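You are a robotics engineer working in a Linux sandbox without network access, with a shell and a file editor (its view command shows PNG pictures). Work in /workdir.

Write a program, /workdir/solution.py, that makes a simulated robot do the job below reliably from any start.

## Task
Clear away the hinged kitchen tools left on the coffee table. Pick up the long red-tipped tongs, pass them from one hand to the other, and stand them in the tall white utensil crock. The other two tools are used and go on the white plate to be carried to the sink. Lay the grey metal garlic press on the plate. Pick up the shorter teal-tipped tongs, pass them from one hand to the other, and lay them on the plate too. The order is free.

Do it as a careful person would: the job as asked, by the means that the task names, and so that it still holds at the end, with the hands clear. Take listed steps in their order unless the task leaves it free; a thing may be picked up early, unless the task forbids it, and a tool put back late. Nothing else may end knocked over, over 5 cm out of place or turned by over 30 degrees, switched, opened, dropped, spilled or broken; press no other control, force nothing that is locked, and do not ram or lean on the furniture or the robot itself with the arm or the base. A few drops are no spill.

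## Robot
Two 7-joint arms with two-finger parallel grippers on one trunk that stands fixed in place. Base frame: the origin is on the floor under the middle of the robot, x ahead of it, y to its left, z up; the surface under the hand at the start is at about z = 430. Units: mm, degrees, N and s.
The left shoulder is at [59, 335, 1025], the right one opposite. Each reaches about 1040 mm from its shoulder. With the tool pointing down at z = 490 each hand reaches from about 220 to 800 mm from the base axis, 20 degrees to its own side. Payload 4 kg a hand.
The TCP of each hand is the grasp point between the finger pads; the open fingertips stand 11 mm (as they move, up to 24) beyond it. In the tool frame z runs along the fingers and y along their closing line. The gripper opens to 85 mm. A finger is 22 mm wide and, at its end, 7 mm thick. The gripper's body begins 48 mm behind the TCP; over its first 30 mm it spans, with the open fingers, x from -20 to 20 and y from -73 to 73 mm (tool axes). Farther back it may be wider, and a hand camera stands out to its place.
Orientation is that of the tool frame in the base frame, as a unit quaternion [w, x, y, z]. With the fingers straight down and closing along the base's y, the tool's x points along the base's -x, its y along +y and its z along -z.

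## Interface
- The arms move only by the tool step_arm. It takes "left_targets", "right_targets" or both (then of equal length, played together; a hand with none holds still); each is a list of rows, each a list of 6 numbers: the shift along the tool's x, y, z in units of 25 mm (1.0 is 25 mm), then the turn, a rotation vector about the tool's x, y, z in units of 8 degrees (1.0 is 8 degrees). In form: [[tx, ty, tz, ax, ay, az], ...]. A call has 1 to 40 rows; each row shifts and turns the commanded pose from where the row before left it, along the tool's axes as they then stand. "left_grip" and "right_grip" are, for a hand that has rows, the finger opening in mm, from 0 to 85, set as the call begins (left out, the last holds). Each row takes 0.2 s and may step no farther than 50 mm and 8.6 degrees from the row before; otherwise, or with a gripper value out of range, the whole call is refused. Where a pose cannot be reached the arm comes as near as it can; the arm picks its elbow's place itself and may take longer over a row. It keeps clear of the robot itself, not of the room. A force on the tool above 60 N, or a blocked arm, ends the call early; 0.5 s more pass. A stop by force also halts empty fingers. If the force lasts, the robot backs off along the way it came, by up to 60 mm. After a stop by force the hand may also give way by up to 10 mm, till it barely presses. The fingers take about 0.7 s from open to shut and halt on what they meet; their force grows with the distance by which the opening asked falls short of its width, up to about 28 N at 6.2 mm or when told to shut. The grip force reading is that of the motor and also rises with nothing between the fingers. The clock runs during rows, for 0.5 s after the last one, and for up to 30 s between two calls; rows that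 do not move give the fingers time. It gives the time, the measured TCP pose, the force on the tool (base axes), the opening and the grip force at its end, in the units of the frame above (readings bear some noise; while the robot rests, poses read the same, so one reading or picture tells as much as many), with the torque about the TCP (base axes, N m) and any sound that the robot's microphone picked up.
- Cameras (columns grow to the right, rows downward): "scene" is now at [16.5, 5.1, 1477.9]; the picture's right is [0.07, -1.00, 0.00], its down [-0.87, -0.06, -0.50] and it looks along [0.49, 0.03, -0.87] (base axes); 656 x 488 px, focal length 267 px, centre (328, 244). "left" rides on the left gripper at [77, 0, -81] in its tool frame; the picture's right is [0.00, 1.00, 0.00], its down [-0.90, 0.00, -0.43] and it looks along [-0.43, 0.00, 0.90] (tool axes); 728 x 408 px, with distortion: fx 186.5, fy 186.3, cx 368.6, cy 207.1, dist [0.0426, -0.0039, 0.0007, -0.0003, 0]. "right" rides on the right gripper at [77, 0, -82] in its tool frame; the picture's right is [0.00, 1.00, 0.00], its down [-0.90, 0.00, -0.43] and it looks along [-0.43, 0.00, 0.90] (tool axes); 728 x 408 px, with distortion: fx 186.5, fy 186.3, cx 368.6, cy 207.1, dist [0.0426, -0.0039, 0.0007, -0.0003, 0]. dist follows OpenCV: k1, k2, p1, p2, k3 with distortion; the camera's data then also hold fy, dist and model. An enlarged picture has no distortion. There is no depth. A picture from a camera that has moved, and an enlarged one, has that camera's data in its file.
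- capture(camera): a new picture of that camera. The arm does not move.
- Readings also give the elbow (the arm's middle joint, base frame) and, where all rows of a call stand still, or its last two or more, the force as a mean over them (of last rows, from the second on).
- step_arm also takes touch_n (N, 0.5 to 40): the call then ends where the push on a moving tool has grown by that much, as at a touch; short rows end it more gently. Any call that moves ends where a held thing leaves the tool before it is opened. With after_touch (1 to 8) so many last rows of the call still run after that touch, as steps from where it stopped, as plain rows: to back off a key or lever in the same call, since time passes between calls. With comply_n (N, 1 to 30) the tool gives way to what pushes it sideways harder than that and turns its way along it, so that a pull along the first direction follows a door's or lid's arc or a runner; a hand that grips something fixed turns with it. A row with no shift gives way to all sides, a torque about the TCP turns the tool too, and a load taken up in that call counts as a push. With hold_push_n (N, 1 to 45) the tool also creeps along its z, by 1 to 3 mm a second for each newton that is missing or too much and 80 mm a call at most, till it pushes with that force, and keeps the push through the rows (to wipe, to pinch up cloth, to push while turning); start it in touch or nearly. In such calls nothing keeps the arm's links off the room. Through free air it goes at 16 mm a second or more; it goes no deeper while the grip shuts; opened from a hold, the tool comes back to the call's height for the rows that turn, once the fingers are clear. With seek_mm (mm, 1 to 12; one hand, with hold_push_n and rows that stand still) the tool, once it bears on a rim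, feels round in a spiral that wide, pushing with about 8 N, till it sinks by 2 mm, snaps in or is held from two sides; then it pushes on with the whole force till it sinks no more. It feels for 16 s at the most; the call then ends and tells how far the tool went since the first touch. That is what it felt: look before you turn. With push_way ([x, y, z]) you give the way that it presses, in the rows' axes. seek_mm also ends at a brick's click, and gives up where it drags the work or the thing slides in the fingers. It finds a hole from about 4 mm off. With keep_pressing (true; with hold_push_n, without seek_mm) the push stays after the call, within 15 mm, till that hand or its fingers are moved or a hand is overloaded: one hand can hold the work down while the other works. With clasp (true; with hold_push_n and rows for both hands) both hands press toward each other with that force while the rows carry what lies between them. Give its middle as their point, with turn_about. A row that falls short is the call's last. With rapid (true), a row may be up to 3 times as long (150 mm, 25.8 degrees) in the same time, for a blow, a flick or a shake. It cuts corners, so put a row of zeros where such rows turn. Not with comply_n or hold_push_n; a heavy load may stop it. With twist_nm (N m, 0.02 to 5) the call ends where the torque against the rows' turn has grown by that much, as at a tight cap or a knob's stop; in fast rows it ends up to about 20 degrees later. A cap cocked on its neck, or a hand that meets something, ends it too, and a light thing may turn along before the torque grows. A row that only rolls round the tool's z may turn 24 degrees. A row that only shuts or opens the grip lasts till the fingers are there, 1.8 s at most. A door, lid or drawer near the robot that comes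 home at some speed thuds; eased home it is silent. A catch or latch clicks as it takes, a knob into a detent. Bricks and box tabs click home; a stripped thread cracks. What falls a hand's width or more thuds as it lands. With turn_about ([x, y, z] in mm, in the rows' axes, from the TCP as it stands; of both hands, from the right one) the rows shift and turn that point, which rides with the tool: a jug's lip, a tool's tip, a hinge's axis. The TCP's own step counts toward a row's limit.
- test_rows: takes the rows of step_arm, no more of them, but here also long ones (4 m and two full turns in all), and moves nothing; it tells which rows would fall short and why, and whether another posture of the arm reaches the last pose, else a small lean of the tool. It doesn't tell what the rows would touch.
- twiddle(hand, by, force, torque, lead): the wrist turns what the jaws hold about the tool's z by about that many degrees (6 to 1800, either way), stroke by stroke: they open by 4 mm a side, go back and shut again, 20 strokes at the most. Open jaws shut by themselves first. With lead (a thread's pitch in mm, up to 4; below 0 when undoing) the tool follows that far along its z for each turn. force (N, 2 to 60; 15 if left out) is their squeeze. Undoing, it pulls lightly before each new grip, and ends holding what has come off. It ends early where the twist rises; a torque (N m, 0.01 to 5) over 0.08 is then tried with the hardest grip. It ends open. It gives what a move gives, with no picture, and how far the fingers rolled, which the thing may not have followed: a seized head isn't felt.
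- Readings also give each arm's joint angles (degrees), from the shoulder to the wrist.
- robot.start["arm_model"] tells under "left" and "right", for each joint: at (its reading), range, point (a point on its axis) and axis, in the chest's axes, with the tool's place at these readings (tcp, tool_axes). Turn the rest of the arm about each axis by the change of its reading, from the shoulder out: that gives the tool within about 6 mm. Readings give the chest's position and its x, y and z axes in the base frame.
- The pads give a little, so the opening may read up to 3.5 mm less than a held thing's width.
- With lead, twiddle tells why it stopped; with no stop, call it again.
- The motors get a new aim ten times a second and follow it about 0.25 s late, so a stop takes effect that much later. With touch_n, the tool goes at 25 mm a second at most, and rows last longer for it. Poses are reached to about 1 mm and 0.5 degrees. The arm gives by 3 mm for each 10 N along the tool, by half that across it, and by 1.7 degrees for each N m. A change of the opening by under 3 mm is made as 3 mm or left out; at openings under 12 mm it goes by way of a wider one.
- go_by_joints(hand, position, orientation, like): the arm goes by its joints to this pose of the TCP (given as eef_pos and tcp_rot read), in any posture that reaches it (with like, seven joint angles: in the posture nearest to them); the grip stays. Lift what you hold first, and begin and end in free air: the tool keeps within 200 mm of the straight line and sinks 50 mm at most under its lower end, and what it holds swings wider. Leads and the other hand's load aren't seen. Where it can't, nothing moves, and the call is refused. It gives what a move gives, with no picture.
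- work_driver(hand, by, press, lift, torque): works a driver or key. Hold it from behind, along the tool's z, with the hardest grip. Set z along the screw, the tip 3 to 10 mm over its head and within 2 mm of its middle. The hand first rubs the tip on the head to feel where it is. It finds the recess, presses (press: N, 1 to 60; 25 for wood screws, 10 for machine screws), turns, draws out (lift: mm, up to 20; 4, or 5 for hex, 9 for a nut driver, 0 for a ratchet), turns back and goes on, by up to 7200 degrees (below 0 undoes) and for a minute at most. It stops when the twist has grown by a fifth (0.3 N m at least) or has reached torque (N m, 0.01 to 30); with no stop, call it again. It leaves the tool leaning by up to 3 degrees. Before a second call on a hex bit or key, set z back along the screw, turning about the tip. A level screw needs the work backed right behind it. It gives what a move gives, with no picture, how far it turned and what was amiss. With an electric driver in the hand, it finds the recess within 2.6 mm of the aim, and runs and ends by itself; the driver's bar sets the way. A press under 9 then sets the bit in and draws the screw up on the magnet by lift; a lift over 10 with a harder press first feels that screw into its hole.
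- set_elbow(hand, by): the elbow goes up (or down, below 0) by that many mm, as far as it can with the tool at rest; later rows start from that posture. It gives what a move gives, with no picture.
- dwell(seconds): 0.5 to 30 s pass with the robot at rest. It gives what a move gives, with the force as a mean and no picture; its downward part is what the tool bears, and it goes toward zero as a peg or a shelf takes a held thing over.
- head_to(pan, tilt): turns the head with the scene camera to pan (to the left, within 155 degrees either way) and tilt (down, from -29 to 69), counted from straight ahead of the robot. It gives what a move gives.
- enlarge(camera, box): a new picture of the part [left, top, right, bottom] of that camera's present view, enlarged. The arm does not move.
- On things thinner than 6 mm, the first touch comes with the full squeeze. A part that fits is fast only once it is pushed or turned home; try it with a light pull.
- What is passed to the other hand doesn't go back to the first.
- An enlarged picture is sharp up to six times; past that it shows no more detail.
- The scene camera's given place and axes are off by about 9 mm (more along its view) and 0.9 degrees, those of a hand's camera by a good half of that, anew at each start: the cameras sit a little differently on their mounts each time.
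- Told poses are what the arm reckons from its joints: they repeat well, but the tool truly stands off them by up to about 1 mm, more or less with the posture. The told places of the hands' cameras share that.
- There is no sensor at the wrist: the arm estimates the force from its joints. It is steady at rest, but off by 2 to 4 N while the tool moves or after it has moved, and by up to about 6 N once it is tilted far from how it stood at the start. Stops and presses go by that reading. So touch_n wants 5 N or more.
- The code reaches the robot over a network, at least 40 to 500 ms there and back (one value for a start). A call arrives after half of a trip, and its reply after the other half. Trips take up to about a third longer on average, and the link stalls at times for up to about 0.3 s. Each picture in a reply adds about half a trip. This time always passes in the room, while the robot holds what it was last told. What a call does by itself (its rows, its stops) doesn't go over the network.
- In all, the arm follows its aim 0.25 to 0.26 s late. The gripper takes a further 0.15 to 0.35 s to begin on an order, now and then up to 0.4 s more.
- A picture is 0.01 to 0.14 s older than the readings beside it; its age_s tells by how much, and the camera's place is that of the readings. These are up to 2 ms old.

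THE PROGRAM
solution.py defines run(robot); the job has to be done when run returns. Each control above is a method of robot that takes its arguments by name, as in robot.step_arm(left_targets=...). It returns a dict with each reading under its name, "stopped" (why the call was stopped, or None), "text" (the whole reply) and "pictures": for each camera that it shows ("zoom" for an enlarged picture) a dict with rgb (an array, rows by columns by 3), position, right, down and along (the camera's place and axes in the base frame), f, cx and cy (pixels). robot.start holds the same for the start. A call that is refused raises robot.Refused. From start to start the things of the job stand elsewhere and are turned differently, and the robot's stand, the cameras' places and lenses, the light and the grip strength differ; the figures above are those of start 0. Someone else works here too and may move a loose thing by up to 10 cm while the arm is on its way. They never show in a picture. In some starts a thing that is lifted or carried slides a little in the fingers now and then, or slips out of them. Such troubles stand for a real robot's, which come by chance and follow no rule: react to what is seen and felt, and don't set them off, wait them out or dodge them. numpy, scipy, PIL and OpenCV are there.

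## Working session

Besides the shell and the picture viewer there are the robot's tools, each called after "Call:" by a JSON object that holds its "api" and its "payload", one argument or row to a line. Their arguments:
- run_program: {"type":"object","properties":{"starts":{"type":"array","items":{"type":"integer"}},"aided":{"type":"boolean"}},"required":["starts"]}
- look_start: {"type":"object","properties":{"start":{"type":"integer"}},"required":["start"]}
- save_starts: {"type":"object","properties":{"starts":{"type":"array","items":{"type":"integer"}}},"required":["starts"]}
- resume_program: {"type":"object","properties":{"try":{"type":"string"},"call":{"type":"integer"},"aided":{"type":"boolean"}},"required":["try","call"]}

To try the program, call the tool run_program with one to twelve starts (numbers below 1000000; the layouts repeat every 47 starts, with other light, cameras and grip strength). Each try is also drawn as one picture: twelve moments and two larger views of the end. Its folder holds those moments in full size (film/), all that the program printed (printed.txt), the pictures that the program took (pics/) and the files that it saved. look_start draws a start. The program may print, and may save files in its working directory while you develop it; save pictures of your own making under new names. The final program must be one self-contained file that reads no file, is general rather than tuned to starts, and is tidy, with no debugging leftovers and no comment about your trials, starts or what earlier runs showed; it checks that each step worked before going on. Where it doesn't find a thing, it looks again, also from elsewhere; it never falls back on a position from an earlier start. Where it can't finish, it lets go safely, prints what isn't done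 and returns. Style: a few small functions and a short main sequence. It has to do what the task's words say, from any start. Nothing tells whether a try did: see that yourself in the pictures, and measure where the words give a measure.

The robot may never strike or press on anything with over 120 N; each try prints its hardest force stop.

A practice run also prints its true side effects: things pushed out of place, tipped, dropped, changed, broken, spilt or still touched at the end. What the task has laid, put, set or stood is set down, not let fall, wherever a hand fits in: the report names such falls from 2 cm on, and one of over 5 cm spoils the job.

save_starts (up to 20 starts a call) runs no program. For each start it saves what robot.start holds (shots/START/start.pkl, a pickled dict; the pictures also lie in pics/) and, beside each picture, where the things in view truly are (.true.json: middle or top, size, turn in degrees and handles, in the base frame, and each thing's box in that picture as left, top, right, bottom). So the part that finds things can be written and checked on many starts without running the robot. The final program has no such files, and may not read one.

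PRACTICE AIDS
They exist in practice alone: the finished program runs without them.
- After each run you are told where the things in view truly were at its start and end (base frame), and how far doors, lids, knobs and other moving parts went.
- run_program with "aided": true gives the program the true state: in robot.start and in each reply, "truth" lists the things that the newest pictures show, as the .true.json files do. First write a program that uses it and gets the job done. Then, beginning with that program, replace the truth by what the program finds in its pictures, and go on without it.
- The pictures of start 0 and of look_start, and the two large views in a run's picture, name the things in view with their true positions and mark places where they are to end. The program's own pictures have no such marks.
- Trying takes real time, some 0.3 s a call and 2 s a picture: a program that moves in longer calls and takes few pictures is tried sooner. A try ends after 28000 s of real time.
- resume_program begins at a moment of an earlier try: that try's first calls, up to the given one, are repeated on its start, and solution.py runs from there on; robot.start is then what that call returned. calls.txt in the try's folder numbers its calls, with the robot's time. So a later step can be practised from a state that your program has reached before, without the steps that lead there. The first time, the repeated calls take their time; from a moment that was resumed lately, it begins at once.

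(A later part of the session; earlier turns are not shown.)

View /workdir/dev/m.png

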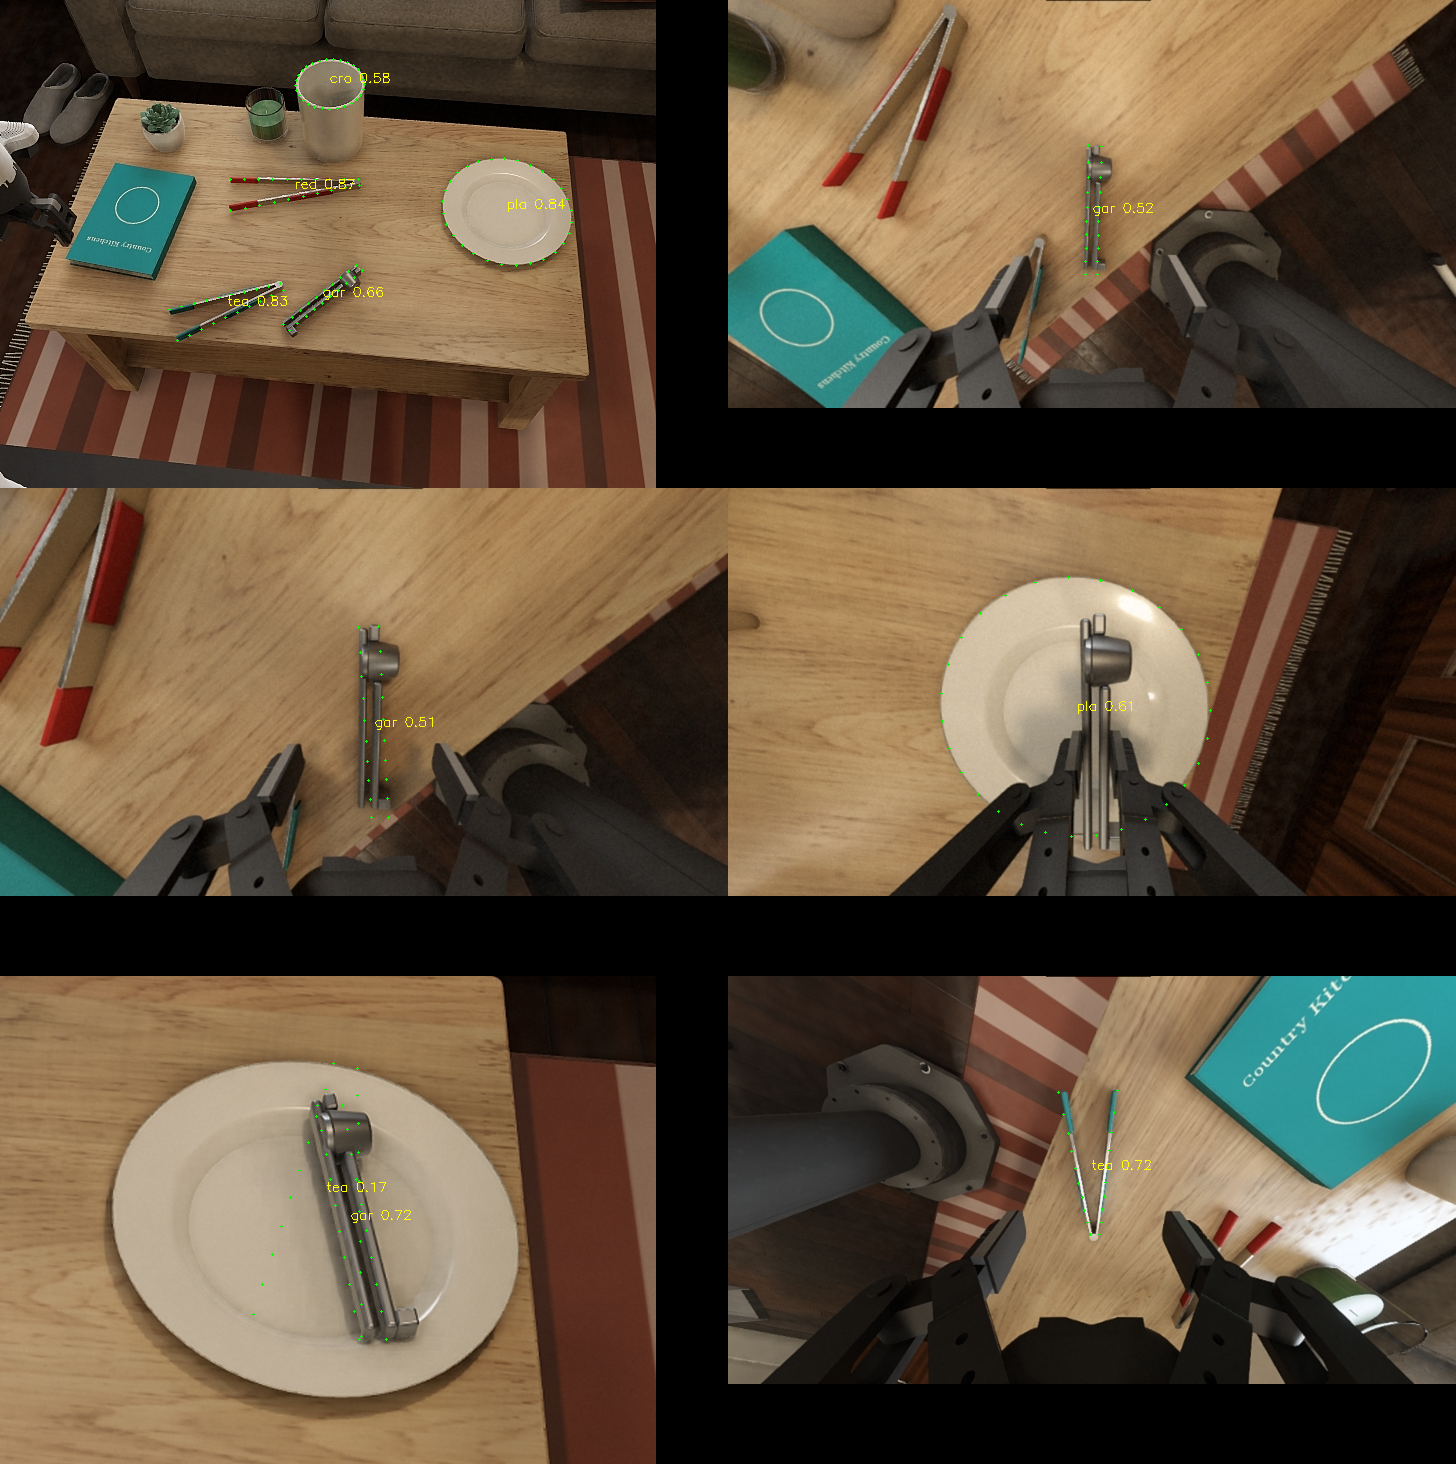

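Call:
{"api": "run_program", "payload": {
  "starts": [44,45,46,49,50,53,61,68,72,79,82,62],
  "aided": true
}}

```text
start 44: the program ran to its end; ended at 248 s after 135 calls; force stops 0; side effects: none; picture: runs/016_start44/film.png
truly, at the start (base frame, mm): kitchen tongs middle [707.0, 229.0, 439.0], turned 0.0 degrees; utensil crock middle [873.0, -134.0, 515.0], turned 77.0 degrees; garlic press middle [509.0, 50.0, 442.0], turned -144.0 degrees; serving plate middle [650.0, -208.0, 442.0], turned 0.0 degrees; pastry tongs middle [546.0, 247.0, 439.0], turned -159.0 degrees; garlic press lever middle [499.0, 64.0, 457.0], turned to -0.0 degrees (shut 0.0, open 150.0)
truly, at the end (base frame, mm): kitchen tongs middle [856.0, -158.0, 557.0], turned 115.0 degrees; utensil crock middle [873.0, -134.0, 515.0], turned 77.0 degrees; garlic press middle [638.0, -212.0, 451.0], turned 174.0 degrees; serving plate middle [650.0, -208.0, 442.0], turned 0.0 degrees; pastry tongs middle [649.0, -227.0, 470.0], turned -79.0 degrees; book Country Kitchens middle [590.0, 482.0, 442.0], turned 84.0 degrees; pastry tongs arm middle [656.0, -252.0, 459.0], turned to -0.0 degrees (shut 0.0, open 14.0); garlic press lever middle [619.0, -224.0, 452.0], turned to -0.0 degrees (shut 0.0, open 150.0); succulent middle [800.0, 472.0, 482.0], turned 0.0 degrees
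truly, parts that move: garlic press lever turns from 0 (shut) to 150 (open) degrees: -0 at the start, -0 to 0.1 on the way, -0 at the end; pastry tongs arm turns from 0 (shut) to 14 (open) degrees: -0 at the start, -0 to 13.5 on the way, -0 at the end; kitchen tongs arm turns from 0 (shut) to 14 (open) degrees: -0 at the start, -0 to 13.5 on the way, -0 at the end
All three tools are cleared away.

start 45: the program ran to its end; ended at 306 s after 155 calls; force stops 0; side effects: none; picture: runs/016_start45/film.png
truly, at the start (base frame, mm): kitchen tongs middle [633.0, 160.0, 439.0], turned 90.0 degrees; utensil crock middle [914.0, 106.0, 515.0], turned 145.0 degrees; garlic press middle [618.0, 43.0, 442.0], turned -68.0 degrees; serving plate middle [560.0, -226.0, 442.0], turned -159.0 degrees; pastry tongs middle [548.0, 334.0, 439.0], turned -116.0 degrees
truly, at the end (base frame, mm): kitchen tongs middle [899.0, 80.0, 557.0], turned 122.0 degrees; utensil crock middle [914.0, 106.0, 515.0], turned 145.0 degrees; garlic press middle [556.0, -207.0, 452.0], turned -78.0 degrees; serving plate middle [560.0, -226.0, 442.0], turned -159.0 degrees; pastry tongs middle [565.0, -245.0, 459.0], turned -78.0 degrees; book Country Kitchens middle [646.0, 510.0, 442.0], turned 84.0 degrees; pastry tongs arm middle [573.0, -272.0, 460.0], turned to -0.0 degrees (shut 0.0, open 14.0); garlic press lever middle [538.0, -212.0, 465.0], turned to -0.0 degrees (shut 0.0, open 150.0)
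truly, parts that move: pastry tongs arm turns from 0 (shut) to 14 (open) degrees: -0 at the start, -0 to 13.5 on the way, -0 at the end; garlic press lever turns from 0 (shut) to 150 (open) degrees: -0 at the start, -0 to -0 on the way, -0 at the end; kitchen tongs arm turns from 0 (shut) to 14 (open) degrees: -0 at the start, -0 to 13.5 on the way, -0 at the end
the red tongs slipped out of the left hand
All three tools are cleared away.

start 46: the program ran to its end; ended at 235 s after 149 calls; force stops 0; side effects: none; picture: runs/016_start46/film.png
truly, at the start (base frame, mm): kitchen tongs middle [664.0, 267.0, 439.0], turned -88.0 degrees; utensil crock middle [807.0, 80.0, 515.0], turned -126.0 degrees; garlic press middle [501.0, -13.0, 442.0], turned -102.0 degrees; serving plate middle [663.0, -204.0, 442.0], turned 95.0 degrees; pastry tongs middle [466.0, 207.0, 439.0], turned 9.0 degrees; garlic press lever middle [483.0, -9.0, 457.0], turned to -0.0 degrees (shut 0.0, open 150.0)
truly, at the end (base frame, mm): kitchen tongs middle [795.0, 53.0, 557.0], turned 126.0 degrees; utensil crock middle [807.0, 80.0, 515.0], turned -126.0 degrees; garlic press middle [658.0, -182.0, 452.0], turned -80.0 degrees; serving plate middle [664.0, -203.0, 442.0], turned 95.0 degrees; pastry tongs middle [661.0, -220.0, 459.0], turned -88.0 degrees; book Country Kitchens middle [590.0, 495.0, 442.0], turned 84.0 degrees; pastry tongs arm middle [664.0, -248.0, 460.0], turned to -0.0 degrees (shut 0.0, open 14.0); succulent middle [800.0, 485.0, 482.0], turned 0.0 degrees
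truly, parts that move: garlic press lever turns from 0 (shut) to 150 (open) degrees: -0 at the start, -0 to -0 on the way, -0 at the end; pastry tongs arm turns from 0 (shut) to 14 (open) degrees: -0 at the start, -0 to 13.5 on the way, -0 at the end; kitchen tongs arm turns from 0 (shut) to 14 (open) degrees: -0 at the start, -0 to 13.5 on the way, -0 at the end
All three tools are cleared away.

start 49: the program ran to its end; ended at 247 s after 136 calls; force stops 0; side effects: none; picture: runs/016_start49/film.png
truly, at the start (base frame, mm): kitchen tongs middle [632.0, 237.0, 439.0], turned -151.0 degrees; utensil crock middle [859.0, 90.0, 515.0], turned 118.0 degrees; garlic press middle [518.0, 60.0, 442.0], turned 94.0 degrees; serving plate middle [693.0, -191.0, 442.0], turned 17.0 degrees; pastry tongs middle [489.0, 248.0, 439.0], turned 177.0 degrees; garlic press lever middle [536.0, 61.0, 457.0], turned to -0.0 degrees (shut 0.0, open 150.0)
truly, at the end (base frame, mm): kitchen tongs middle [847.0, 63.0, 557.0], turned 127.0 degrees; utensil crock middle [859.0, 90.0, 515.0], turned 118.0 degrees; garlic press middle [701.0, -212.0, 452.0], turned 103.0 degrees; serving plate middle [693.0, -191.0, 442.0], turned 17.0 degrees; pastry tongs middle [683.0, -149.0, 460.0], turned -82.0 degrees; book Country Kitchens middle [607.0, 510.0, 442.0], turned 84.0 degrees; succulent middle [817.0, 500.0, 482.0], turned 0.0 degrees
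truly, parts that move: garlic press lever turns from 0 (shut) to 150 (open) degrees: -0 at the start, -0 to 0.2 on the way, -0 at the end; pastry tongs arm turns from 0 (shut) to 14 (open) degrees: -0 at the start, -0 to 13.5 on the way, -0 at the end; kitchen tongs arm turns from 0 (shut) to 14 (open) degrees: -0 at the start, -0 to 13.5 on the way, -0 at the end
All three tools are cleared away.

start 50: the program ran to its end; ended at 228 s after 135 calls; force stops 0; side effects: none; picture: runs/016_start50/film.png
truly, at the start (base frame, mm): kitchen tongs middle [619.0, 281.0, 439.0], turned 174.0 degrees; utensil crock middle [859.0, 209.0, 515.0], turned -172.0 degrees; garlic press middle [611.0, 62.0, 442.0], turned 90.0 degrees; serving plate middle [713.0, -258.0, 442.0], turned -88.0 degrees; pastry tongs middle [479.0, 278.0, 439.0], turned -25.0 degrees; garlic press lever middle [629.0, 62.0, 457.0], turned to -0.0 degrees (shut 0.0, open 150.0)
truly, at the end (base frame, mm): kitchen tongs middle [850.0, 181.0, 557.0], turned 134.0 degrees; utensil crock middle [859.0, 209.0, 515.0], turned -172.0 degrees; garlic press middle [718.0, -280.0, 452.0], turned 97.0 degrees; serving plate middle [713.0, -258.0, 442.0], turned -88.0 degrees; pastry tongs middle [711.0, -217.0, 460.0], turned -88.0 degrees; book Country Kitchens middle [590.0, 562.0, 442.0], turned 84.0 degrees; succulent middle [800.0, 552.0, 482.0], turned 0.0 degrees; garlic press lever middle [736.0, -277.0, 465.0], turned to -0.0 degrees (shut 0.0, open 150.0)
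truly, parts that move: garlic press lever turns from 0 (shut) to 150 (open) degrees: -0 at the start, -0 to -0 on the way, -0 at the end; pastry tongs arm turns from 0 (shut) to 14 (open) degrees: -0 at the start, -0 to 13.5 on the way, -0 at the end; kitchen tongs arm turns from 0 (shut) to 14 (open) degrees: -0 at the start, -0 to 13.5 on the way, -0 at the end
All three tools are cleared away.

start 53: the program ran to its end; ended at 388 s after 207 calls; force stops 0; side effects: none; picture: runs/016_start53/film.png
truly, at the start (base frame, mm): kitchen tongs middle [718.0, 175.0, 439.0], turned 0.0 degrees; utensil crock middle [847.0, 84.0, 515.0], turned -49.0 degrees; garlic press middle [486.0, 103.0, 442.0], turned 136.0 degrees; serving plate middle [869.0, -282.0, 442.0], turned 177.0 degrees; pastry tongs middle [616.0, 233.0, 439.0], turned 178.0 degrees; book Country Kitchens middle [653.0, 460.0, 442.0], turned 84.0 degrees; pastry tongs arm middle [587.0, 232.0, 439.0], turned to -0.0 degrees (shut 0.0, open 14.0); succulent middle [863.0, 450.0, 482.0], turned 0.0 degrees
truly, at the end (base frame, mm): kitchen tongs middle [830.0, 58.0, 557.0], turned 118.0 degrees; utensil crock middle [847.0, 84.0, 515.0], turned -49.0 degrees; garlic press middle [868.0, -305.0, 453.0], turned 93.0 degrees; serving plate middle [869.0, -282.0, 442.0], turned 177.0 degrees; pastry tongs middle [875.0, -237.0, 461.0], turned -98.0 degrees; book Country Kitchens middle [653.0, 460.0, 442.0], turned 84.0 degrees
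truly, parts that move: pastry tongs arm turns from 0 (shut) to 14 (open) degrees: -0 at the start, -0 to 13.5 on the way, -0 at the end; garlic press lever turns from 0 (shut) to 150 (open) degrees: -0 at the start, -0 to -0 on the way, -0 at the end; kitchen tongs arm turns from 0 (shut) to 14 (open) degrees: -0 at the start, -0 to 13.5 on the way, -0 at the end
no way to grip the red tongs
the left arm was stopped: stopped in row 4 (left hand): the held thing left the tool; the commanded pose is now the measured one
the red tongs slipped out of the left hand
All three tools are cleared away.

start 61: the program ran to its end; ended at 279 s after 154 calls; force stops 0; side effects: none; picture: runs/016_start61/film.png
truly, at the start (base frame, mm): kitchen tongs middle [760.0, 175.0, 439.0], turned 0.0 degrees; utensil crock middle [889.0, 88.0, 515.0], turned -159.0 degrees; garlic press middle [768.0, -45.0, 442.0], turned 86.0 degrees; serving plate middle [651.0, -269.0, 442.0], turned -138.0 degrees; pastry tongs middle [547.0, 267.0, 439.0], turned 54.0 degrees
truly, at the end (base frame, mm): kitchen tongs middle [876.0, 61.0, 557.0], turned 126.0 degrees; utensil crock middle [889.0, 88.0, 515.0], turned -159.0 degrees; garlic press middle [649.0, -289.0, 453.0], turned 97.0 degrees; serving plate middle [651.0, -269.0, 442.0], turned -138.0 degrees; pastry tongs middle [645.0, -212.0, 462.0], turned -85.0 degrees; book Country Kitchens middle [695.0, 460.0, 442.0], turned 84.0 degrees; garlic press lever middle [668.0, -286.0, 466.0], turned to -0.0 degrees (shut 0.0, open 150.0); pastry tongs arm middle [650.0, -240.0, 459.0], turned to -0.0 degrees (shut 0.0, open 14.0)
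truly, parts that move: pastry tongs arm turns from 0 (shut) to 14 (open) degrees: -0 at the start, -0 to 13.5 on the way, -0 at the end; garlic press lever turns from 0 (shut) to 150 (open) degrees: -0 at the start, -0 to -0 on the way, -0 at the end; kitchen tongs arm turns from 0 (shut) to 14 (open) degrees: -0 at the start, -0 to 13.5 on the way, -0 at the end
All three tools are cleared away.

start 68: the program ran to its end; ended at 394 s after 209 calls; force stops 0; side effects: none; picture: runs/016_start68/film.png
truly, at the start (base frame, mm): kitchen tongs middle [774.0, 154.0, 439.0], turned -87.0 degrees; utensil crock middle [798.0, 4.0, 515.0], turned 46.0 degrees; garlic press middle [606.0, -25.0, 442.0], turned -67.0 degrees; serving plate middle [820.0, -257.0, 442.0], turned -94.0 degrees; pastry tongs middle [725.0, 253.0, 439.0], turned 86.0 degrees; garlic press lever middle [589.0, -32.0, 457.0], turned to -0.0 degrees (shut 0.0, open 150.0); book Country Kitchens middle [640.0, 475.0, 442.0], turned 84.0 degrees; pastry tongs arm middle [726.0, 282.0, 439.0], turned to -0.0 degrees (shut 0.0, open 14.0)
truly, at the end (base frame, mm): kitchen tongs middle [784.0, -23.0, 557.0], turned 122.0 degrees; utensil crock middle [798.0, 4.0, 515.0], turned 46.0 degrees; garlic press middle [816.0, -236.0, 452.0], turned -84.0 degrees; serving plate middle [820.0, -257.0, 442.0], turned -94.0 degrees; pastry tongs middle [819.0, -282.0, 459.0], turned -84.0 degrees; book Country Kitchens middle [640.0, 475.0, 442.0], turned 84.0 degrees
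truly, parts that move: garlic press lever turns from 0 (shut) to 150 (open) degrees: -0 at the start, -0 to -0 on the way, -0 at the end; pastry tongs arm turns from 0 (shut) to 14 (open) degrees: -0 at the start, -0 to 13.5 on the way, -0 at the end; kitchen tongs arm turns from 0 (shut) to 14 (open) degrees: -0 at the start, -0 to 13.5 on the way, -0 at the end
no way to grip the red tongs
All three tools are cleared away.

start 72: the program ran to its end; ended at 311 s after 181 calls; force stops 0; side effects: none; picture: runs/016_start72/film.png
truly, at the start (base frame, mm): kitchen tongs middle [738.0, 225.0, 439.0], turned 0.0 degrees; utensil crock middle [907.0, 120.0, 515.0], turned -41.0 degrees; garlic press middle [868.0, -92.0, 442.0], turned -46.0 degrees; serving plate middle [603.0, -208.0, 442.0], turned -98.0 degrees; pastry tongs middle [599.0, 258.0, 439.0], turned 97.0 degrees
truly, at the end (base frame, mm): kitchen tongs middle [890.0, 96.0, 557.0], turned 115.0 degrees; utensil crock middle [907.0, 120.0, 515.0], turned -41.0 degrees; garlic press middle [596.0, -187.0, 452.0], turned -77.0 degrees; serving plate middle [603.0, -208.0, 442.0], turned -98.0 degrees; pastry tongs middle [607.0, -226.0, 459.0], turned -77.0 degrees; book Country Kitchens middle [673.0, 510.0, 442.0], turned 84.0 degrees; pastry tongs arm middle [615.0, -253.0, 460.0], turned to -0.0 degrees (shut 0.0, open 14.0); garlic press lever middle [577.0, -191.0, 465.0], turned to -0.0 degrees (shut 0.0, open 150.0)
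truly, parts that move: pastry tongs arm turns from 0 (shut) to 14 (open) degrees: -0 at the start, -0 to 13.5 on the way, -0 at the end; kitchen tongs arm turns from 0 (shut) to 14 (open) degrees: -0 at the start, -0 to 13.5 on the way, -0 at the end; garlic press lever turns from 0 (shut) to 150 (open) degrees: -0 at the start, -0 to -0 on the way, -0 at the end
All three tools are cleared away.

start 79: the program ran to its end; ended at 321 s after 167 calls; force stops 0; side effects: none; picture: runs/016_start79/film.png
truly, at the start (base frame, mm): kitchen tongs middle [794.0, 117.0, 439.0], turned -5.0 degrees; utensil crock middle [913.0, -213.0, 515.0], turned -174.0 degrees; garlic press middle [650.0, -111.0, 442.0], turned -91.0 degrees; serving plate middle [700.0, -295.0, 442.0], turned 0.0 degrees; pastry tongs middle [604.0, 57.0, 439.0], turned -15.0 degrees
truly, at the end (base frame, mm): kitchen tongs middle [890.0, -232.0, 557.0], turned 102.0 degrees; utensil crock middle [913.0, -213.0, 515.0], turned -174.0 degrees; garlic press middle [702.0, -274.0, 453.0], turned -86.0 degrees; serving plate middle [700.0, -295.0, 442.0], turned 0.0 degrees; pastry tongs middle [700.0, -310.0, 459.0], turned -86.0 degrees; book Country Kitchens middle [640.0, 395.0, 442.0], turned 84.0 degrees; pastry tongs arm middle [704.0, -338.0, 460.0], turned to -0.0 degrees (shut 0.0, open 14.0); garlic press lever middle [683.0, -275.0, 466.0], turned to -0.0 degrees (shut 0.0, open 150.0)
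truly, parts that move: pastry tongs arm turns from 0 (shut) to 14 (open) degrees: -0 at the start, -0 to 13.5 on the way, -0 at the end; garlic press lever turns from 0 (shut) to 150 (open) degrees: -0 at the start, -0 to 0.1 on the way, -0 at the end; kitchen tongs arm turns from 0 (shut) to 14 (open) degrees: -0 at the start, -0 to 13.5 on the way, -0 at the end
All three tools are cleared away.

start 82: the program ran to its end; ended at 268 s after 160 calls; force stops 0; side effects: none; picture: runs/016_start82/film.png
truly, at the start (base frame, mm): kitchen tongs middle [741.0, 173.0, 439.0], turned -79.0 degrees; utensil crock middle [787.0, -45.0, 515.0], turned 137.0 degrees; garlic press middle [536.0, -3.0, 442.0], turned -101.0 degrees; serving plate middle [520.0, -212.0, 442.0], turned -87.0 degrees; pastry tongs middle [421.0, 291.0, 439.0], turned 156.0 degrees; garlic press lever middle [518.0, 1.0, 457.0], turned to -0.0 degrees (shut 0.0, open 150.0)
truly, at the end (base frame, mm): kitchen tongs middle [772.0, -72.0, 557.0], turned 121.0 degrees; utensil crock middle [787.0, -45.0, 515.0], turned 137.0 degrees; garlic press middle [513.0, -190.0, 452.0], turned -75.0 degrees; serving plate middle [520.0, -212.0, 442.0], turned -87.0 degrees; pastry tongs middle [522.0, -230.0, 459.0], turned -75.0 degrees; book Country Kitchens middle [484.0, 510.0, 442.0], turned 84.0 degrees; succulent middle [694.0, 500.0, 482.0], turned 0.0 degrees; pastry tongs arm middle [532.0, -256.0, 460.0], turned to -0.0 degrees (shut 0.0, open 14.0); garlic press lever middle [495.0, -196.0, 465.0], turned to -0.0 degrees (shut 0.0, open 150.0); jar candle middle [744.0, 290.0, 475.0], turned 0.0 degrees
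truly, parts that move: garlic press lever turns from 0 (shut) to 150 (open) degrees: -0 at the start, -0 to -0 on the way, -0 at the end; pastry tongs arm turns from 0 (shut) to 14 (open) degrees: -0 at the start, -0 to 13.5 on the way, -0 at the end; kitchen tongs arm turns from 0 (shut) to 14 (open) degrees: -0 at the start, -0 to 13.5 on the way, -0 at the end
All three tools are cleared away.

start 62: the program ran to its end; ended at 325 s after 201 calls; force stops 0; side effects: none; picture: runs/016_start62/film.png
truly, at the start (base frame, mm): kitchen tongs middle [705.0, 235.0, 439.0], turned 0.0 degrees; utensil crock middle [950.0, -137.0, 515.0], turned 87.0 degrees; garlic press middle [865.0, 75.0, 442.0], turned 47.0 degrees; serving plate middle [593.0, -138.0, 442.0], turned -1.0 degrees; pastry tongs middle [549.0, 241.0, 439.0], turned -59.0 degrees
truly, at the end (base frame, mm): kitchen tongs middle [927.0, -159.0, 557.0], turned 102.0 degrees; utensil crock middle [950.0, -137.0, 515.0], turned 87.0 degrees; garlic press middle [583.0, -109.0, 453.0], turned -69.0 degrees; serving plate middle [593.0, -138.0, 442.0], turned -1.0 degrees; pastry tongs middle [597.0, -154.0, 459.0], turned -69.0 degrees; book Country Kitchens middle [640.0, 520.0, 442.0], turned 84.0 degrees; pastry tongs arm middle [609.0, -179.0, 460.0], turned to -0.0 degrees (shut 0.0, open 14.0)
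truly, parts that move: pastry tongs arm turns from 0 (shut) to 14 (open) degrees: -0 at the start, -0 to 13.5 on the way, -0 at the end; kitchen tongs arm turns from 0 (shut) to 14 (open) degrees: -0 at the start, -0 to 13.5 on the way, -0 at the end; garlic press lever turns from 0 (shut) to 150 (open) degrees: -0 at the start, -0 to -0 on the way, -0 at the end
no way to grip the garlic press
no way to grip the garlic press
All three tools are cleared away.
```

```bash
cd /workdir && sh dev/sum.sh 016 | cut -c1-170
```

```text
== 016_start44
   STOCK scene 0.89 0.87 0.34 0.87 0.59 0.35 0.22 | red -3,-7,0 tea -1,-0,0 gar -19,9,0 pla -8,4 cro -13,0 | tall [[837, 255], 
   63 swing<park<pass_over<clear_away SWING
   69 grip<release<pass_over<clear_away SLIDE pasr [-23, 0, 1, 36]->[-19, 1, -5, 48]
   77 follow<try_route<travel<lay SLIDE pasr [-16, 0, -5, 51]->[-15, 1, -5, 45]
   STOCK scene 0.89 0.43 0.52 0.84 0.60 0.34 0.39 | red -1,-5,0 tea 4,10,-5 gar -98,-4,-159 pla -4,6 cro -11,4 | tall [[839, 25
   115 follow<try_route<travel<stand SLIDE kitr [20, 0, -4, 145]->[20, 0, 3, 143]
   STOCK scene 0.26 0.43 0.52 0.83 0.57 0.34 0.39 | red up tea 6,16,-5 gar -92,-16,24 pla -2,12 cro -9,10 | tall [[842, 264], [
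== 016_start45
   98 follow<try_route<travel<pass_over  22 (left hand): the held thing left the tool; the commanded pose 
   >>> the red tongs slipped out of the left hand
== 016_start46
   AGAIN gar 0.63 moved 14 err -12,4,-0
   STOCK scene 0.63 0.79 0.52 0.88 0.59 0.52 0.20 | red -2,-3,1 tea -3,-4,0 gar 36,17,177 pla -2,1 cro -3,2 | tall [[852, 276],
   STOCK scene 0.64 0.51 0.49 0.86 0.58 0.47 0.52 | red -0,1,1 tea 4,8,-2 gar 36,18,179 pla 0,3 cro -1,4 | tall [[855, 279], [8
   97 follow<try_route<travel<approach MOVED[kitchen tongs [664, 267, 439]->[639, 321, 439] y-88 t1]
   AGAIN red 0.77 moved 61 err -0,-2,1
   99 feasible<try_route<travel<approach MOVED[kitchen tongs [639, 321, 439]->[622, 358, 439] y-88 t1]
   AGAIN red 0.72 moved 40 err 1,-2,1
   STOCK scene 0.26 0.49 0.45 0.86 0.54 0.47 0.53 | red up tea 6,4,-2 gar 38,14,179 pla 2,-1 cro 1,0 | tall [[857, 274], [809, 
== 016_start49
   AGAIN gar 0.91 moved 36 err 1,1,-1
== 016_start50
   STOCK scene 0.86 0.52 0.54 0.83 0.61 0.41 0.49 | red -7,4,0 tea -6,5,-2 gar -76,8,167 pla -11,4 cro -9,-3 | tall [[847, 340]
   STOCK scene 0.27 0.50 0.52 0.83 0.58 0.41 0.50 | red up tea -2,1,-2 gar -66,4,173 pla -5,-2 cro -3,-7 | tall [[853, 335], [8
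== 016_start53
   >>> no way to grip the red tongs
   127 follow<try_route<travel<pass_over  4 (left hand): the held thing left the tool; the commanded pose i
   >>> the left arm was stopped: stopped in row 4 (left hand): the held thing left the tool; the commanded pose is now the measured one
   >>> the red tongs slipped out of the left hand
   AGAIN red 0.67 moved 4 err 0,10,0
   187 follow<try_route<travel<stand SLIDE kitr [19, 0, 0, 145]->[19, 0, 8, 147]
== 016_start61
== 016_start62
   >>> no way to grip the garlic press
   >>> no way to grip the garlic press
   49 follow<try_route<travel<lay SLIDE garl [121, 1, 74, -150]->[116, -1, 84, -145]
== 016_start68
   STOCK scene 0.49 0.80 0.88 0.88 0.50 0.13 0.10 | red 17,2,0 tea 21,7,-2 gar 12,5,-2 pla 6,-1 cro 16,2 | tall [[937, 256], [8
   STOCK scene 0.51 0.78 0.75 0.89 0.49 0.71 0.20 | red 7,-2,0 tea 11,3,-2 gar -10,-3,-6 pla -4,-3 cro 6,-2 | tall [[926, 253],
   STOCK scene 0.50 0.59 0.48 0.88 0.47 0.41 0.57 | red -3,-0,0 tea -11,-7,0 gar 28,4,174 pla -14,-3 cro -4,-2 | tall [[915, 25
   111 follow<try_route<travel<approach MOVED[kitchen tongs [616, 65, 439]->[672, 24, 439] y166 t1]
   112 _picture<approach<pick<clear_away MOVED[kitchen tongs [672, 24, 439]->[683, 16, 439] y164 t1]
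   AGAIN red 0.45 moved 112 err -3,2,-0
   >>> no way to grip the red tongs
   STOCK scene 0.90 0.56 0.51 0.87 0.48 0.40 0.57 | red -1,-2,-2 tea -1,-13,0 gar 36,-2,174 pla -6,-9 cro 4,-6 | tall [[924, 24
   172 follow<try_route<travel<pass_over SLIDE kitl [-129, 0, 19, 0]->[-128, 0, 35, -3]
   STOCK scene 0.25 0.56 0.58 0.87 0.44 0.41 0.56 | red up tea -1,-11,0 gar 36,-2,174 pla -4,-9 cro 6,-8 | tall [[926, 248], [8
== 016_start72
   69 follow<try_route<travel<approach MOVED[pastry tongs [599, 258, 439]->[560, 318, 439] y87 t1]
   70 _picture<approach<pick<clear_away MOVED[pastry tongs [560, 318, 439]->[550, 332, 439] y85 t1]
   AGAIN tea 0.75 moved 93 err 11,-9,1
   71 feasible<try_route<travel<approach MOVED[pastry tongs [550, 332, 439]->[543, 342, 439] y83 t1]
== 016_start79
   4 feasible<try_route<park<free_hands infeasible
   49 follow<try_route<travel<approach MOVED[pastry tongs [604, 57, 439]->[642, 21, 439] y-2 t1]
   50 _picture<approach<pick<clear_away MOVED[pastry tongs [642, 21, 439]->[663, 3, 439] y4 t1]
   AGAIN tea 0.61 moved 87 err -9,8,-3
   51 feasible<try_route<travel<approach MOVED[pastry tongs [663, 3, 439]->[667, -2, 439] y5 t1]
== 016_start82
   110 follow<try_route<travel<approach MOVED[kitchen tongs [587, 70, 439]->[646, 106, 439] y-66 t1]
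   AGAIN red 0.40 moved 58 err -12,-4,0
   112 feasible<try_route<travel<approach MOVED[kitchen tongs [647, 107, 439]->[671, 122, 439] y-69 t1]
   AGAIN red 0.48 moved 40 err -2,-1,-1
```

```bash
cd /workdir && cat src/a_head.py src/b_see.py
```

```text
"""Clear the hinged kitchen tools off the coffee table.

The garlic press is laid on the plate. Each pair of tongs is picked up by one hand and passed to
the other, which lays the teal pair on the plate and stands the red pair in the crock.

Lengths are in mm, angles in degrees and poses are 4 x 4 matrices in the base frame. A tool's own
frame has its origin under the hinge, x along the tool and z up.
"""
from collections import Counter, namedtuple
from itertools import product

import cv2
import numpy as np
from numpy.linalg import inv, norm
from scipy.spatial import ConvexHull
from scipy.spatial.transform import Rotation

TABLE = 430.0
SIDE = {"left": 1, "right": -1}
OTHER = {"left": "right", "right": "left"}
RED, TEAL, PRESS, PLATE, CROCK = "red tongs", "teal tongs", "garlic press", "plate", "crock"
LENGTH = {RED: 259, TEAL: 201, PRESS: 172}
HEIGHT = {RED: 18, TEAL: 18, PRESS: 31, PLATE: 24, CROCK: 170}
RADIUS = {PLATE: 125, CROCK: 66}
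HOME = {PRESS: PLATE, TEAL: PLATE, RED: CROCK}
ABOVE_TABLE = {PRESS: 10, TEAL: 20, RED: 24}  # when lying on the plate
SPREAD = np.tan(np.radians(7))  # of each arm of the open tongs
FINGERTIP = 24.5  # beyond the TCP
REACH = 722  # from shoulder to wrist, with the elbow still a little bent
DOWN = np.diag([1.0, -1.0, -1.0, 1.0])


class Setback(Exception):
    """A step did not work; the table has to be looked at again."""


# ---------------------------------------------------------------- geometry

def frame(x=0, y=0, z=0, yaw=0, roll=0, pitch=0):
    pose = np.eye(4)
    pose[:3, :3] = Rotation.from_euler("ZXY", [yaw, roll, pitch], degrees=True).as_matrix()
    pose[:3, 3] = x, y, z
    return pose


def numbers(pose):
    """The arguments of frame() that give this pose."""
    return np.r_[pose[:3, 3], Rotation.from_matrix(pose[:3, :3]).as_euler("ZXY", degrees=True)]


def raised(pose, by):
    return frame(z=by) @ pose


def placed(pose, points):
    """Points of a frame in base coordinates; further columns are kept."""
    points = np.array(points, float)
    points[:, :3] = points[:, :3] @ pose[:3, :3].T + pose[:3, 3]
    return points


def middle(name, pose):
    return pose @ frame(LENGTH.get(name, 0) / 2)


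def apart(name, pose, other):
    """How far the ends of a thing at one pose are from its ends at another."""
    ends = [(0, 0, 0), (LENGTH.get(name, 0), 0, 0)]
    return norm(placed(pose, ends) - placed(other, ends), axis=1).max()


def wrap(angle):
    return (angle + 180) % 360 - 180


def shoulder(hand):
    return np.array([60.0, 332.0 * SIDE[hand], 1025.0])


def bearing(hand, pose):
    """The direction from a shoulder to a pose, seen from above."""
    x, y, _ = pose[:3, 3] - shoulder(hand)
    return np.degrees(np.arctan2(y, x))


def twist(hand, pose):
    """How far the hand is turned from the middle of its wrist's range."""
    return wrap(numbers(pose @ DOWN)[3] - bearing(hand, pose) + 15 * SIDE[hand])


def strain(hand, pose):
    """How awkward a hand pose is for the arm; infinite where it is out of reach."""
    stretch = norm(pose[:3, 3] - 309.5 * pose[:3, 2] - shoulder(hand))
    if not 300 < stretch < REACH:
        return np.inf
    return max(0, (stretch - 690) / 7, (450 - stretch) / 35) ** 2 + max(0, abs(twist(hand, pose)) - 120) / 4


def hand_balls(opening):
    """Spheres (x, y, z, radius) that cover the hand, in its tool frame."""
    y = opening / 2
    finger = [(-6, y + 4, 19, 5), (6, y + 4, 19, 5), (0, y + 7, 2, 10), (0, y + 16, -25, 17),
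              (0, 55, -65, 22), (55, 25, -155, 28)]
    body = [(0, 0, -70, 30), (0, 0, -120, 42), (0, 0, -180, 42), (0, 0, -240, 45),
            (0, 0, -310, 52), (-42, 0, -105, 27), (82, 0, -100, 22)]
    return np.array(finger + [(x, -y, z, r) for x, y, z, r in finger] + body, float)


def half_width(tool, along):
    return 8.0 + 0 * along if tool == PRESS else 7.5 + SPREAD * along


def tool_balls(tool, held=False):
    """Spheres that cover a tool in its own frame; held tongs are squeezed shut."""
    along = np.linspace(0, LENGTH[tool], 24)
    if tool == PRESS:
        return np.array([(x, 0, 16, 16 if 15 < x < 35 else 9) for x in along])
    if held:
        return np.array([(x, 0, 9, 10) for x in along])
    return np.array([(x, side * (half_width(tool, x) - 4), 9, 4) for x in along for side in (1, -1)])


def posts(world, without=()):
    """What stands on the table, as upright cylinders (x, y, top, radius)."""
    rows = [world["clutter"]]
    for name in HEIGHT:
        if name in world and name not in without:
            shape = placed(world[name], tool_balls(name) if name in LENGTH else [(0, 0, 0, RADIUS[name])])
            shape[:, 2] = world[name][2, 3] + HEIGHT[name]
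            rows.append(shape)
    return np.vstack(rows)


def gaps(balls, cylinders):
    """Sideways and upward distances from each sphere's centre to each cylinder."""
    aside = norm(balls[:, None, :2] - cylinders[:, :2], axis=2) - cylinders[:, 3]
    return aside, balls[:, 2:3] - cylinders[:, 2]


def clearance(balls, cylinders):
    aside, above = gaps(balls, cylinders)
    distance = np.hypot(np.maximum(aside, 0), np.maximum(above, 0))
    return np.min(distance - balls[:, 3:], initial=100)


def lift_to_clear(balls, cylinders, margin=30):
    """How far the spheres must rise to pass over the table and the cylinders near them."""
    aside, above = gaps(balls, cylinders)
    near = aside - balls[:, 3:] < margin + 5
    lowest = min(np.min((above - balls[:, 3:])[near], initial=margin),
                 np.min(balls[:, 2] - balls[:, 3]) - TABLE)
    return max(0, margin - lowest)


def beyond_table(edges, points):
    """How far points are outside the table's edges; negative inside."""
    return np.max(points[..., :2] @ edges[:, :2].T + edges[:, 2], axis=-1)


def off_plate(world, tool):
    """How far from the plate's middle the tool's farthest point lies."""
    if PLATE not in world or tool not in world:
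        return np.inf
    return norm(placed(world[tool], tool_balls(tool))[:, :2] - world[PLATE][:2, 3], axis=1).max()


def is_home(world, tool):
    if tool == RED:
        return RED in world and world[RED][2, 3] > TABLE + HEIGHT[CROCK]
    return off_plate(world, tool) < RADIUS[PLATE] + 22


# ---------------------------------------------------------------- finding things in pictures

CELL = 2.0  # of a picture laid flat on a plane
SLEEVE = {RED: 203, TEAL: 157}  # where the coloured tips begin
PAD = {RED: (52, 142), TEAL: (41, 111)}  # the coloured pads on the outside of the arms
SEEN_AT = {RED: 9, TEAL: 9, PRESS: 25, PLATE: 23, CROCK: 170}  # the height of the outline
AREA = frame(690, 100, TABLE), 360, 520  # the middle and half sizes of what is searched


def project(picture, points):
    offset = points - picture["position"]
    depth = np.maximum(offset @ picture["along"], 1)
    x, y = offset @ picture["right"] / depth, offset @ picture["down"] / depth
    k1, k2 = picture.get("dist", (0, 0))[:2]
    square = np.minimum(x * x + y * y, 8)
    scale = picture["f"] * (1 + k1 * square + k2 * square ** 2)
    return np.stack([x * scale + picture["cx"], y * scale + picture["cy"]], axis=-1)


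def cells(half_x, half_y):
    return np.meshgrid(*(CELL * np.arange(-(half // CELL), half // CELL + 1) for half in (half_x, half_y)))


def cell_places(plane, half_x, half_y):
    return np.dstack(cells(half_x, half_y)) @ plane[:3, :2].T + plane[:3, 3]


def flatten(picture, plane, half_x, half_y):
    """The picture laid on the x-y plane of a frame, and where that plane is in view."""
    pixels = project(picture, cell_places(plane, half_x, half_y)).astype(np.float32)
    in_view = cv2.remap(picture["clear"], pixels, None, cv2.INTER_NEAREST) > 0
    return cv2.remap(picture["rgb"], pixels, None, cv2.INTER_LINEAR, borderMode=cv2.BORDER_REPLICATE), in_view


def hide_fingers(picture, hand_pose, opening):
    """Mark a hand's own fingers as blind spots in its camera's picture."""
    for side in (1, -1):
        box = placed(hand_pose, list(product((-14, 14), side * (opening / 2 + np.array([-2, 15])), (-45, 14))))
        cv2.fillConvexPoly(picture["clear"], cv2.convexHull(np.int32(project(picture, box))), 0)


def tones(rgb):
    """Redness, yellowness and brightness, as logarithms."""
    r, g, b = np.log(rgb.astype(np.float32) + 12).transpose(2, 0, 1)
    return r - g, g - b, (r + g + b) / 3


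def cues(name, rgb):
    """Maps from 0 to 1 of what sets a thing apart from its surroundings."""
    if name in RADIUS:
        blue = np.log(rgb[..., 2].astype(np.float32) + 12)
        return [np.clip(0.5 + (blue - cv2.GaussianBlur(blue, (0, 0), 4)) / 0.12, 0, 1)]
    red, yellow, bright = tones(rgb)
    redder, yellower, brighter = np.subtract((red, yellow, bright), tones(cv2.medianBlur(rgb, 35)))
    odd = np.clip(norm([redder, yellower, brighter / 2], axis=0) / 0.1 - 0.5, 0, 1)
    if name == PRESS:
        return [odd * np.clip(3 - 12 * np.hypot(red, yellow), 0, 1)]
    if name == RED:
        return [np.clip(np.minimum(redder - 0.1, red - yellow - 0.15) / 0.2, 0, 1), odd]
    return [np.clip(np.minimum(-redder - 0.05, np.minimum(yellow, 0) - red) / 0.15, 0, 1), odd]


def top_view(name, x, y):
    """For each cue, where it must show and where it must not, around a thing's middle."""
    if name in RADIUS:
        out = np.hypot(x, y) - RADIUS[name]
        if name == PLATE:
            return [(abs(out + 5) < 3, abs(out - 5) < 3)]
        return [(abs(out + 2.5) < 2, abs(abs(out + 2.5) - 8) < 2)]
    beyond, along = abs(x) - LENGTH[name] / 2, x + LENGTH[name] / 2
    if name == PRESS:
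        out = np.minimum(np.maximum(abs(y) - 7, beyond), np.hypot(along - 26, y) - 13)
        return [(out < 0, (abs(out - 15) < 3) | (abs(beyond - 7) < 5) & (abs(y) < 8))]
    aside = abs(abs(y) - half_width(name, along) + 3)
    arms, ends = (aside < 3) & (beyond < 0), (aside < 4) & (abs(beyond - 14) < 10)
    around = (abs(aside - 15) < 2) & (beyond < 0)
    tips = arms & (along > SLEEVE[name])
    return [(tips, (around | ends | arms & ~tips) & (along > PAD[name][1] + 10)), (arms, around | ends)]


def side_view(name, x, y):
    """Like top_view, for tongs seen from the side."""
    beyond, along = abs(x) - LENGTH[name] / 2, x + LENGTH[name] / 2
    arm, ends = (abs(y) < 7) & (beyond < 0), (abs(y) < 7) & (abs(beyond - 14) < 10)
    around = (abs(abs(y) - 20) < 3) & (beyond < 0)
    colour = arm & ((along > SLEEVE[name]) | (along > PAD[name][0]) & (along < PAD[name][1]))
    return [(colour, around | ends | arm & ~colour), (arm, around | ends)]


def match(picture, name, view, plane, half_x, half_y, turns, allowed=True):
    """The best fit of a view on a plane, within a range of its origin: (score, middle)."""
    size = RADIUS.get(name, LENGTH.get(name, 0) / 2) + 24
    x, y = cells(size, size)
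    rgb, in_view = flatten(picture, plane, half_x + x.max(), half_y + x.max())
    seen = np.dstack([(cue - 0.5) * in_view for cue in cues(name, rgb)]).astype(np.float32)
    best = -np.inf, None
    for turn, scale in product(turns, (0.96, 1, 1.04) if name in RADIUS else [1]):
        c, s = scale * np.cos(np.radians(turn)), scale * np.sin(np.radians(turn))
        masks = view(name, c * x + s * y, c * y - s * x)
        weights = np.dstack([yes / yes.sum() - no / no.sum() for yes, no in masks]) / len(masks)
        scores = cv2.matchTemplate(seen, weights.astype(np.float32), cv2.TM_CCORR)
        _, score, _, spot = cv2.minMaxLoc(cv2.GaussianBlur(scores, (0, 0), 1) * allowed)
        if score > best[0]:
            best = score, plane @ frame(*CELL * (spot - np.array(scores.shape[::-1]) // 2), yaw=turn)
    return best


def find(picture, name, edges, around, half_x, half_y, turns=range(0, 360, 3)):
    """The best fit of a thing whose middle is near a level frame: (score, pose).

    The rug's pale stripes look much like the press, which is therefore sought only over the table.
    """
    plane = raised(around, SEEN_AT[name])
    allowed = name != PRESS or beyond_table(edges, cell_places(plane, half_x, half_y)) < 35
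    score, seen = match(picture, name, top_view, plane, half_x, half_y, turns if name in LENGTH else [0], allowed)
    return score, seen @ frame(-LENGTH.get(name, 0) / 2, 0, -SEEN_AT[name])


def finger_outline(out):
    """Points along the free edges of the open fingers' pads, moved outward by out."""
    corners = np.array([(-10.5 - out, 43.5 - out, -22), (-9.5 - out, 43.5 - out, 11 + out), (9, 43.5 - out, 10 + out)])
    edges = np.linspace(corners[:2], corners[1:], 12).reshape(-1, 3)
    return np.vstack([edges, edges * (1, -1, 1)])


def find_mount(picture, hand_pose):
    """How far a hand camera is off its given place, from the dark pads over the light table."""
    red = np.log(picture["rgb"][..., 0].astype(np.float32) + 12)
    light = np.clip((red - np.percentile(red, 80) + 0.9) / 0.5, 0, 1)

    def lightness(errors, out):
        points = placed(hand_pose, finger_outline(out)) - (errors @ hand_pose[:3, :3].T)[:, None]
        return cv2.remap(light, project(picture, points).astype(np.float32), None, cv2.INTER_LINEAR).mean(axis=1)

    error = np.zeros(3)
    for step, reach, out in ((3, 11, 2.1), (1, 4, 0.7), (0.4, 3, 0.6)):
        errors = error + step * np.array(list(product(range(-reach, reach + 1), repeat=3)))
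        scores = lightness(errors, out) - lightness(errors, -out)
        error = errors[scores.argmax()]
    return scores.max(), error


def find_edges(picture):
    """The edges of the table top, which is the largest light patch, as lines (x, y, offset)."""
    rgb, in_view = flatten(picture, *AREA)
    bright = tones(cv2.medianBlur(rgb, 35))[2]
    light = (bright > np.percentile(bright[in_view], 70) - 0.33) & in_view
    labels = cv2.connectedComponents(cv2.morphologyEx(np.uint8(light), cv2.MORPH_OPEN, np.ones((31, 31))))[1]
    top = labels == np.bincount(labels[labels > 0], minlength=1).argmax()
    return ConvexHull(cv2.boxPoints(cv2.minAreaRect(np.float32(cell_places(*AREA)[top][:, :2])))).equations


def find_clutter(picture, edges):
    """Green things that are wider than tongs, as cylinders: large ones lie flat, small ones stand."""
    area, half_x, half_y = AREA
    rows, places = [np.zeros((0, 4))], cell_places(*AREA)[..., :2]
    for height, flat in ((24, True), (55, False)):
        rgb, in_view = flatten(picture, raised(area, height), half_x, half_y)
        red = cv2.GaussianBlur(tones(rgb)[0], (0, 0), 2)
        green = (red < np.median(red[beyond_table(edges, places) < 0]) - 0.23) & in_view
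        count, labels = cv2.connectedComponents(cv2.morphologyEx(np.uint8(green), cv2.MORPH_OPEN, np.ones((11, 11))))
        for patch in (labels == label for label in range(1, count)):
            if flat and patch.sum() * CELL ** 2 > 10000:
                rows += [(*place, TABLE + height, 9) for place in places[::7, ::7][patch[::7, ::7]]]
            elif not flat and patch.sum() * CELL ** 2 <= 10000:
                rows.append((*places[patch].mean(axis=0), TABLE + 100, 45))
    return np.vstack(rows)
```

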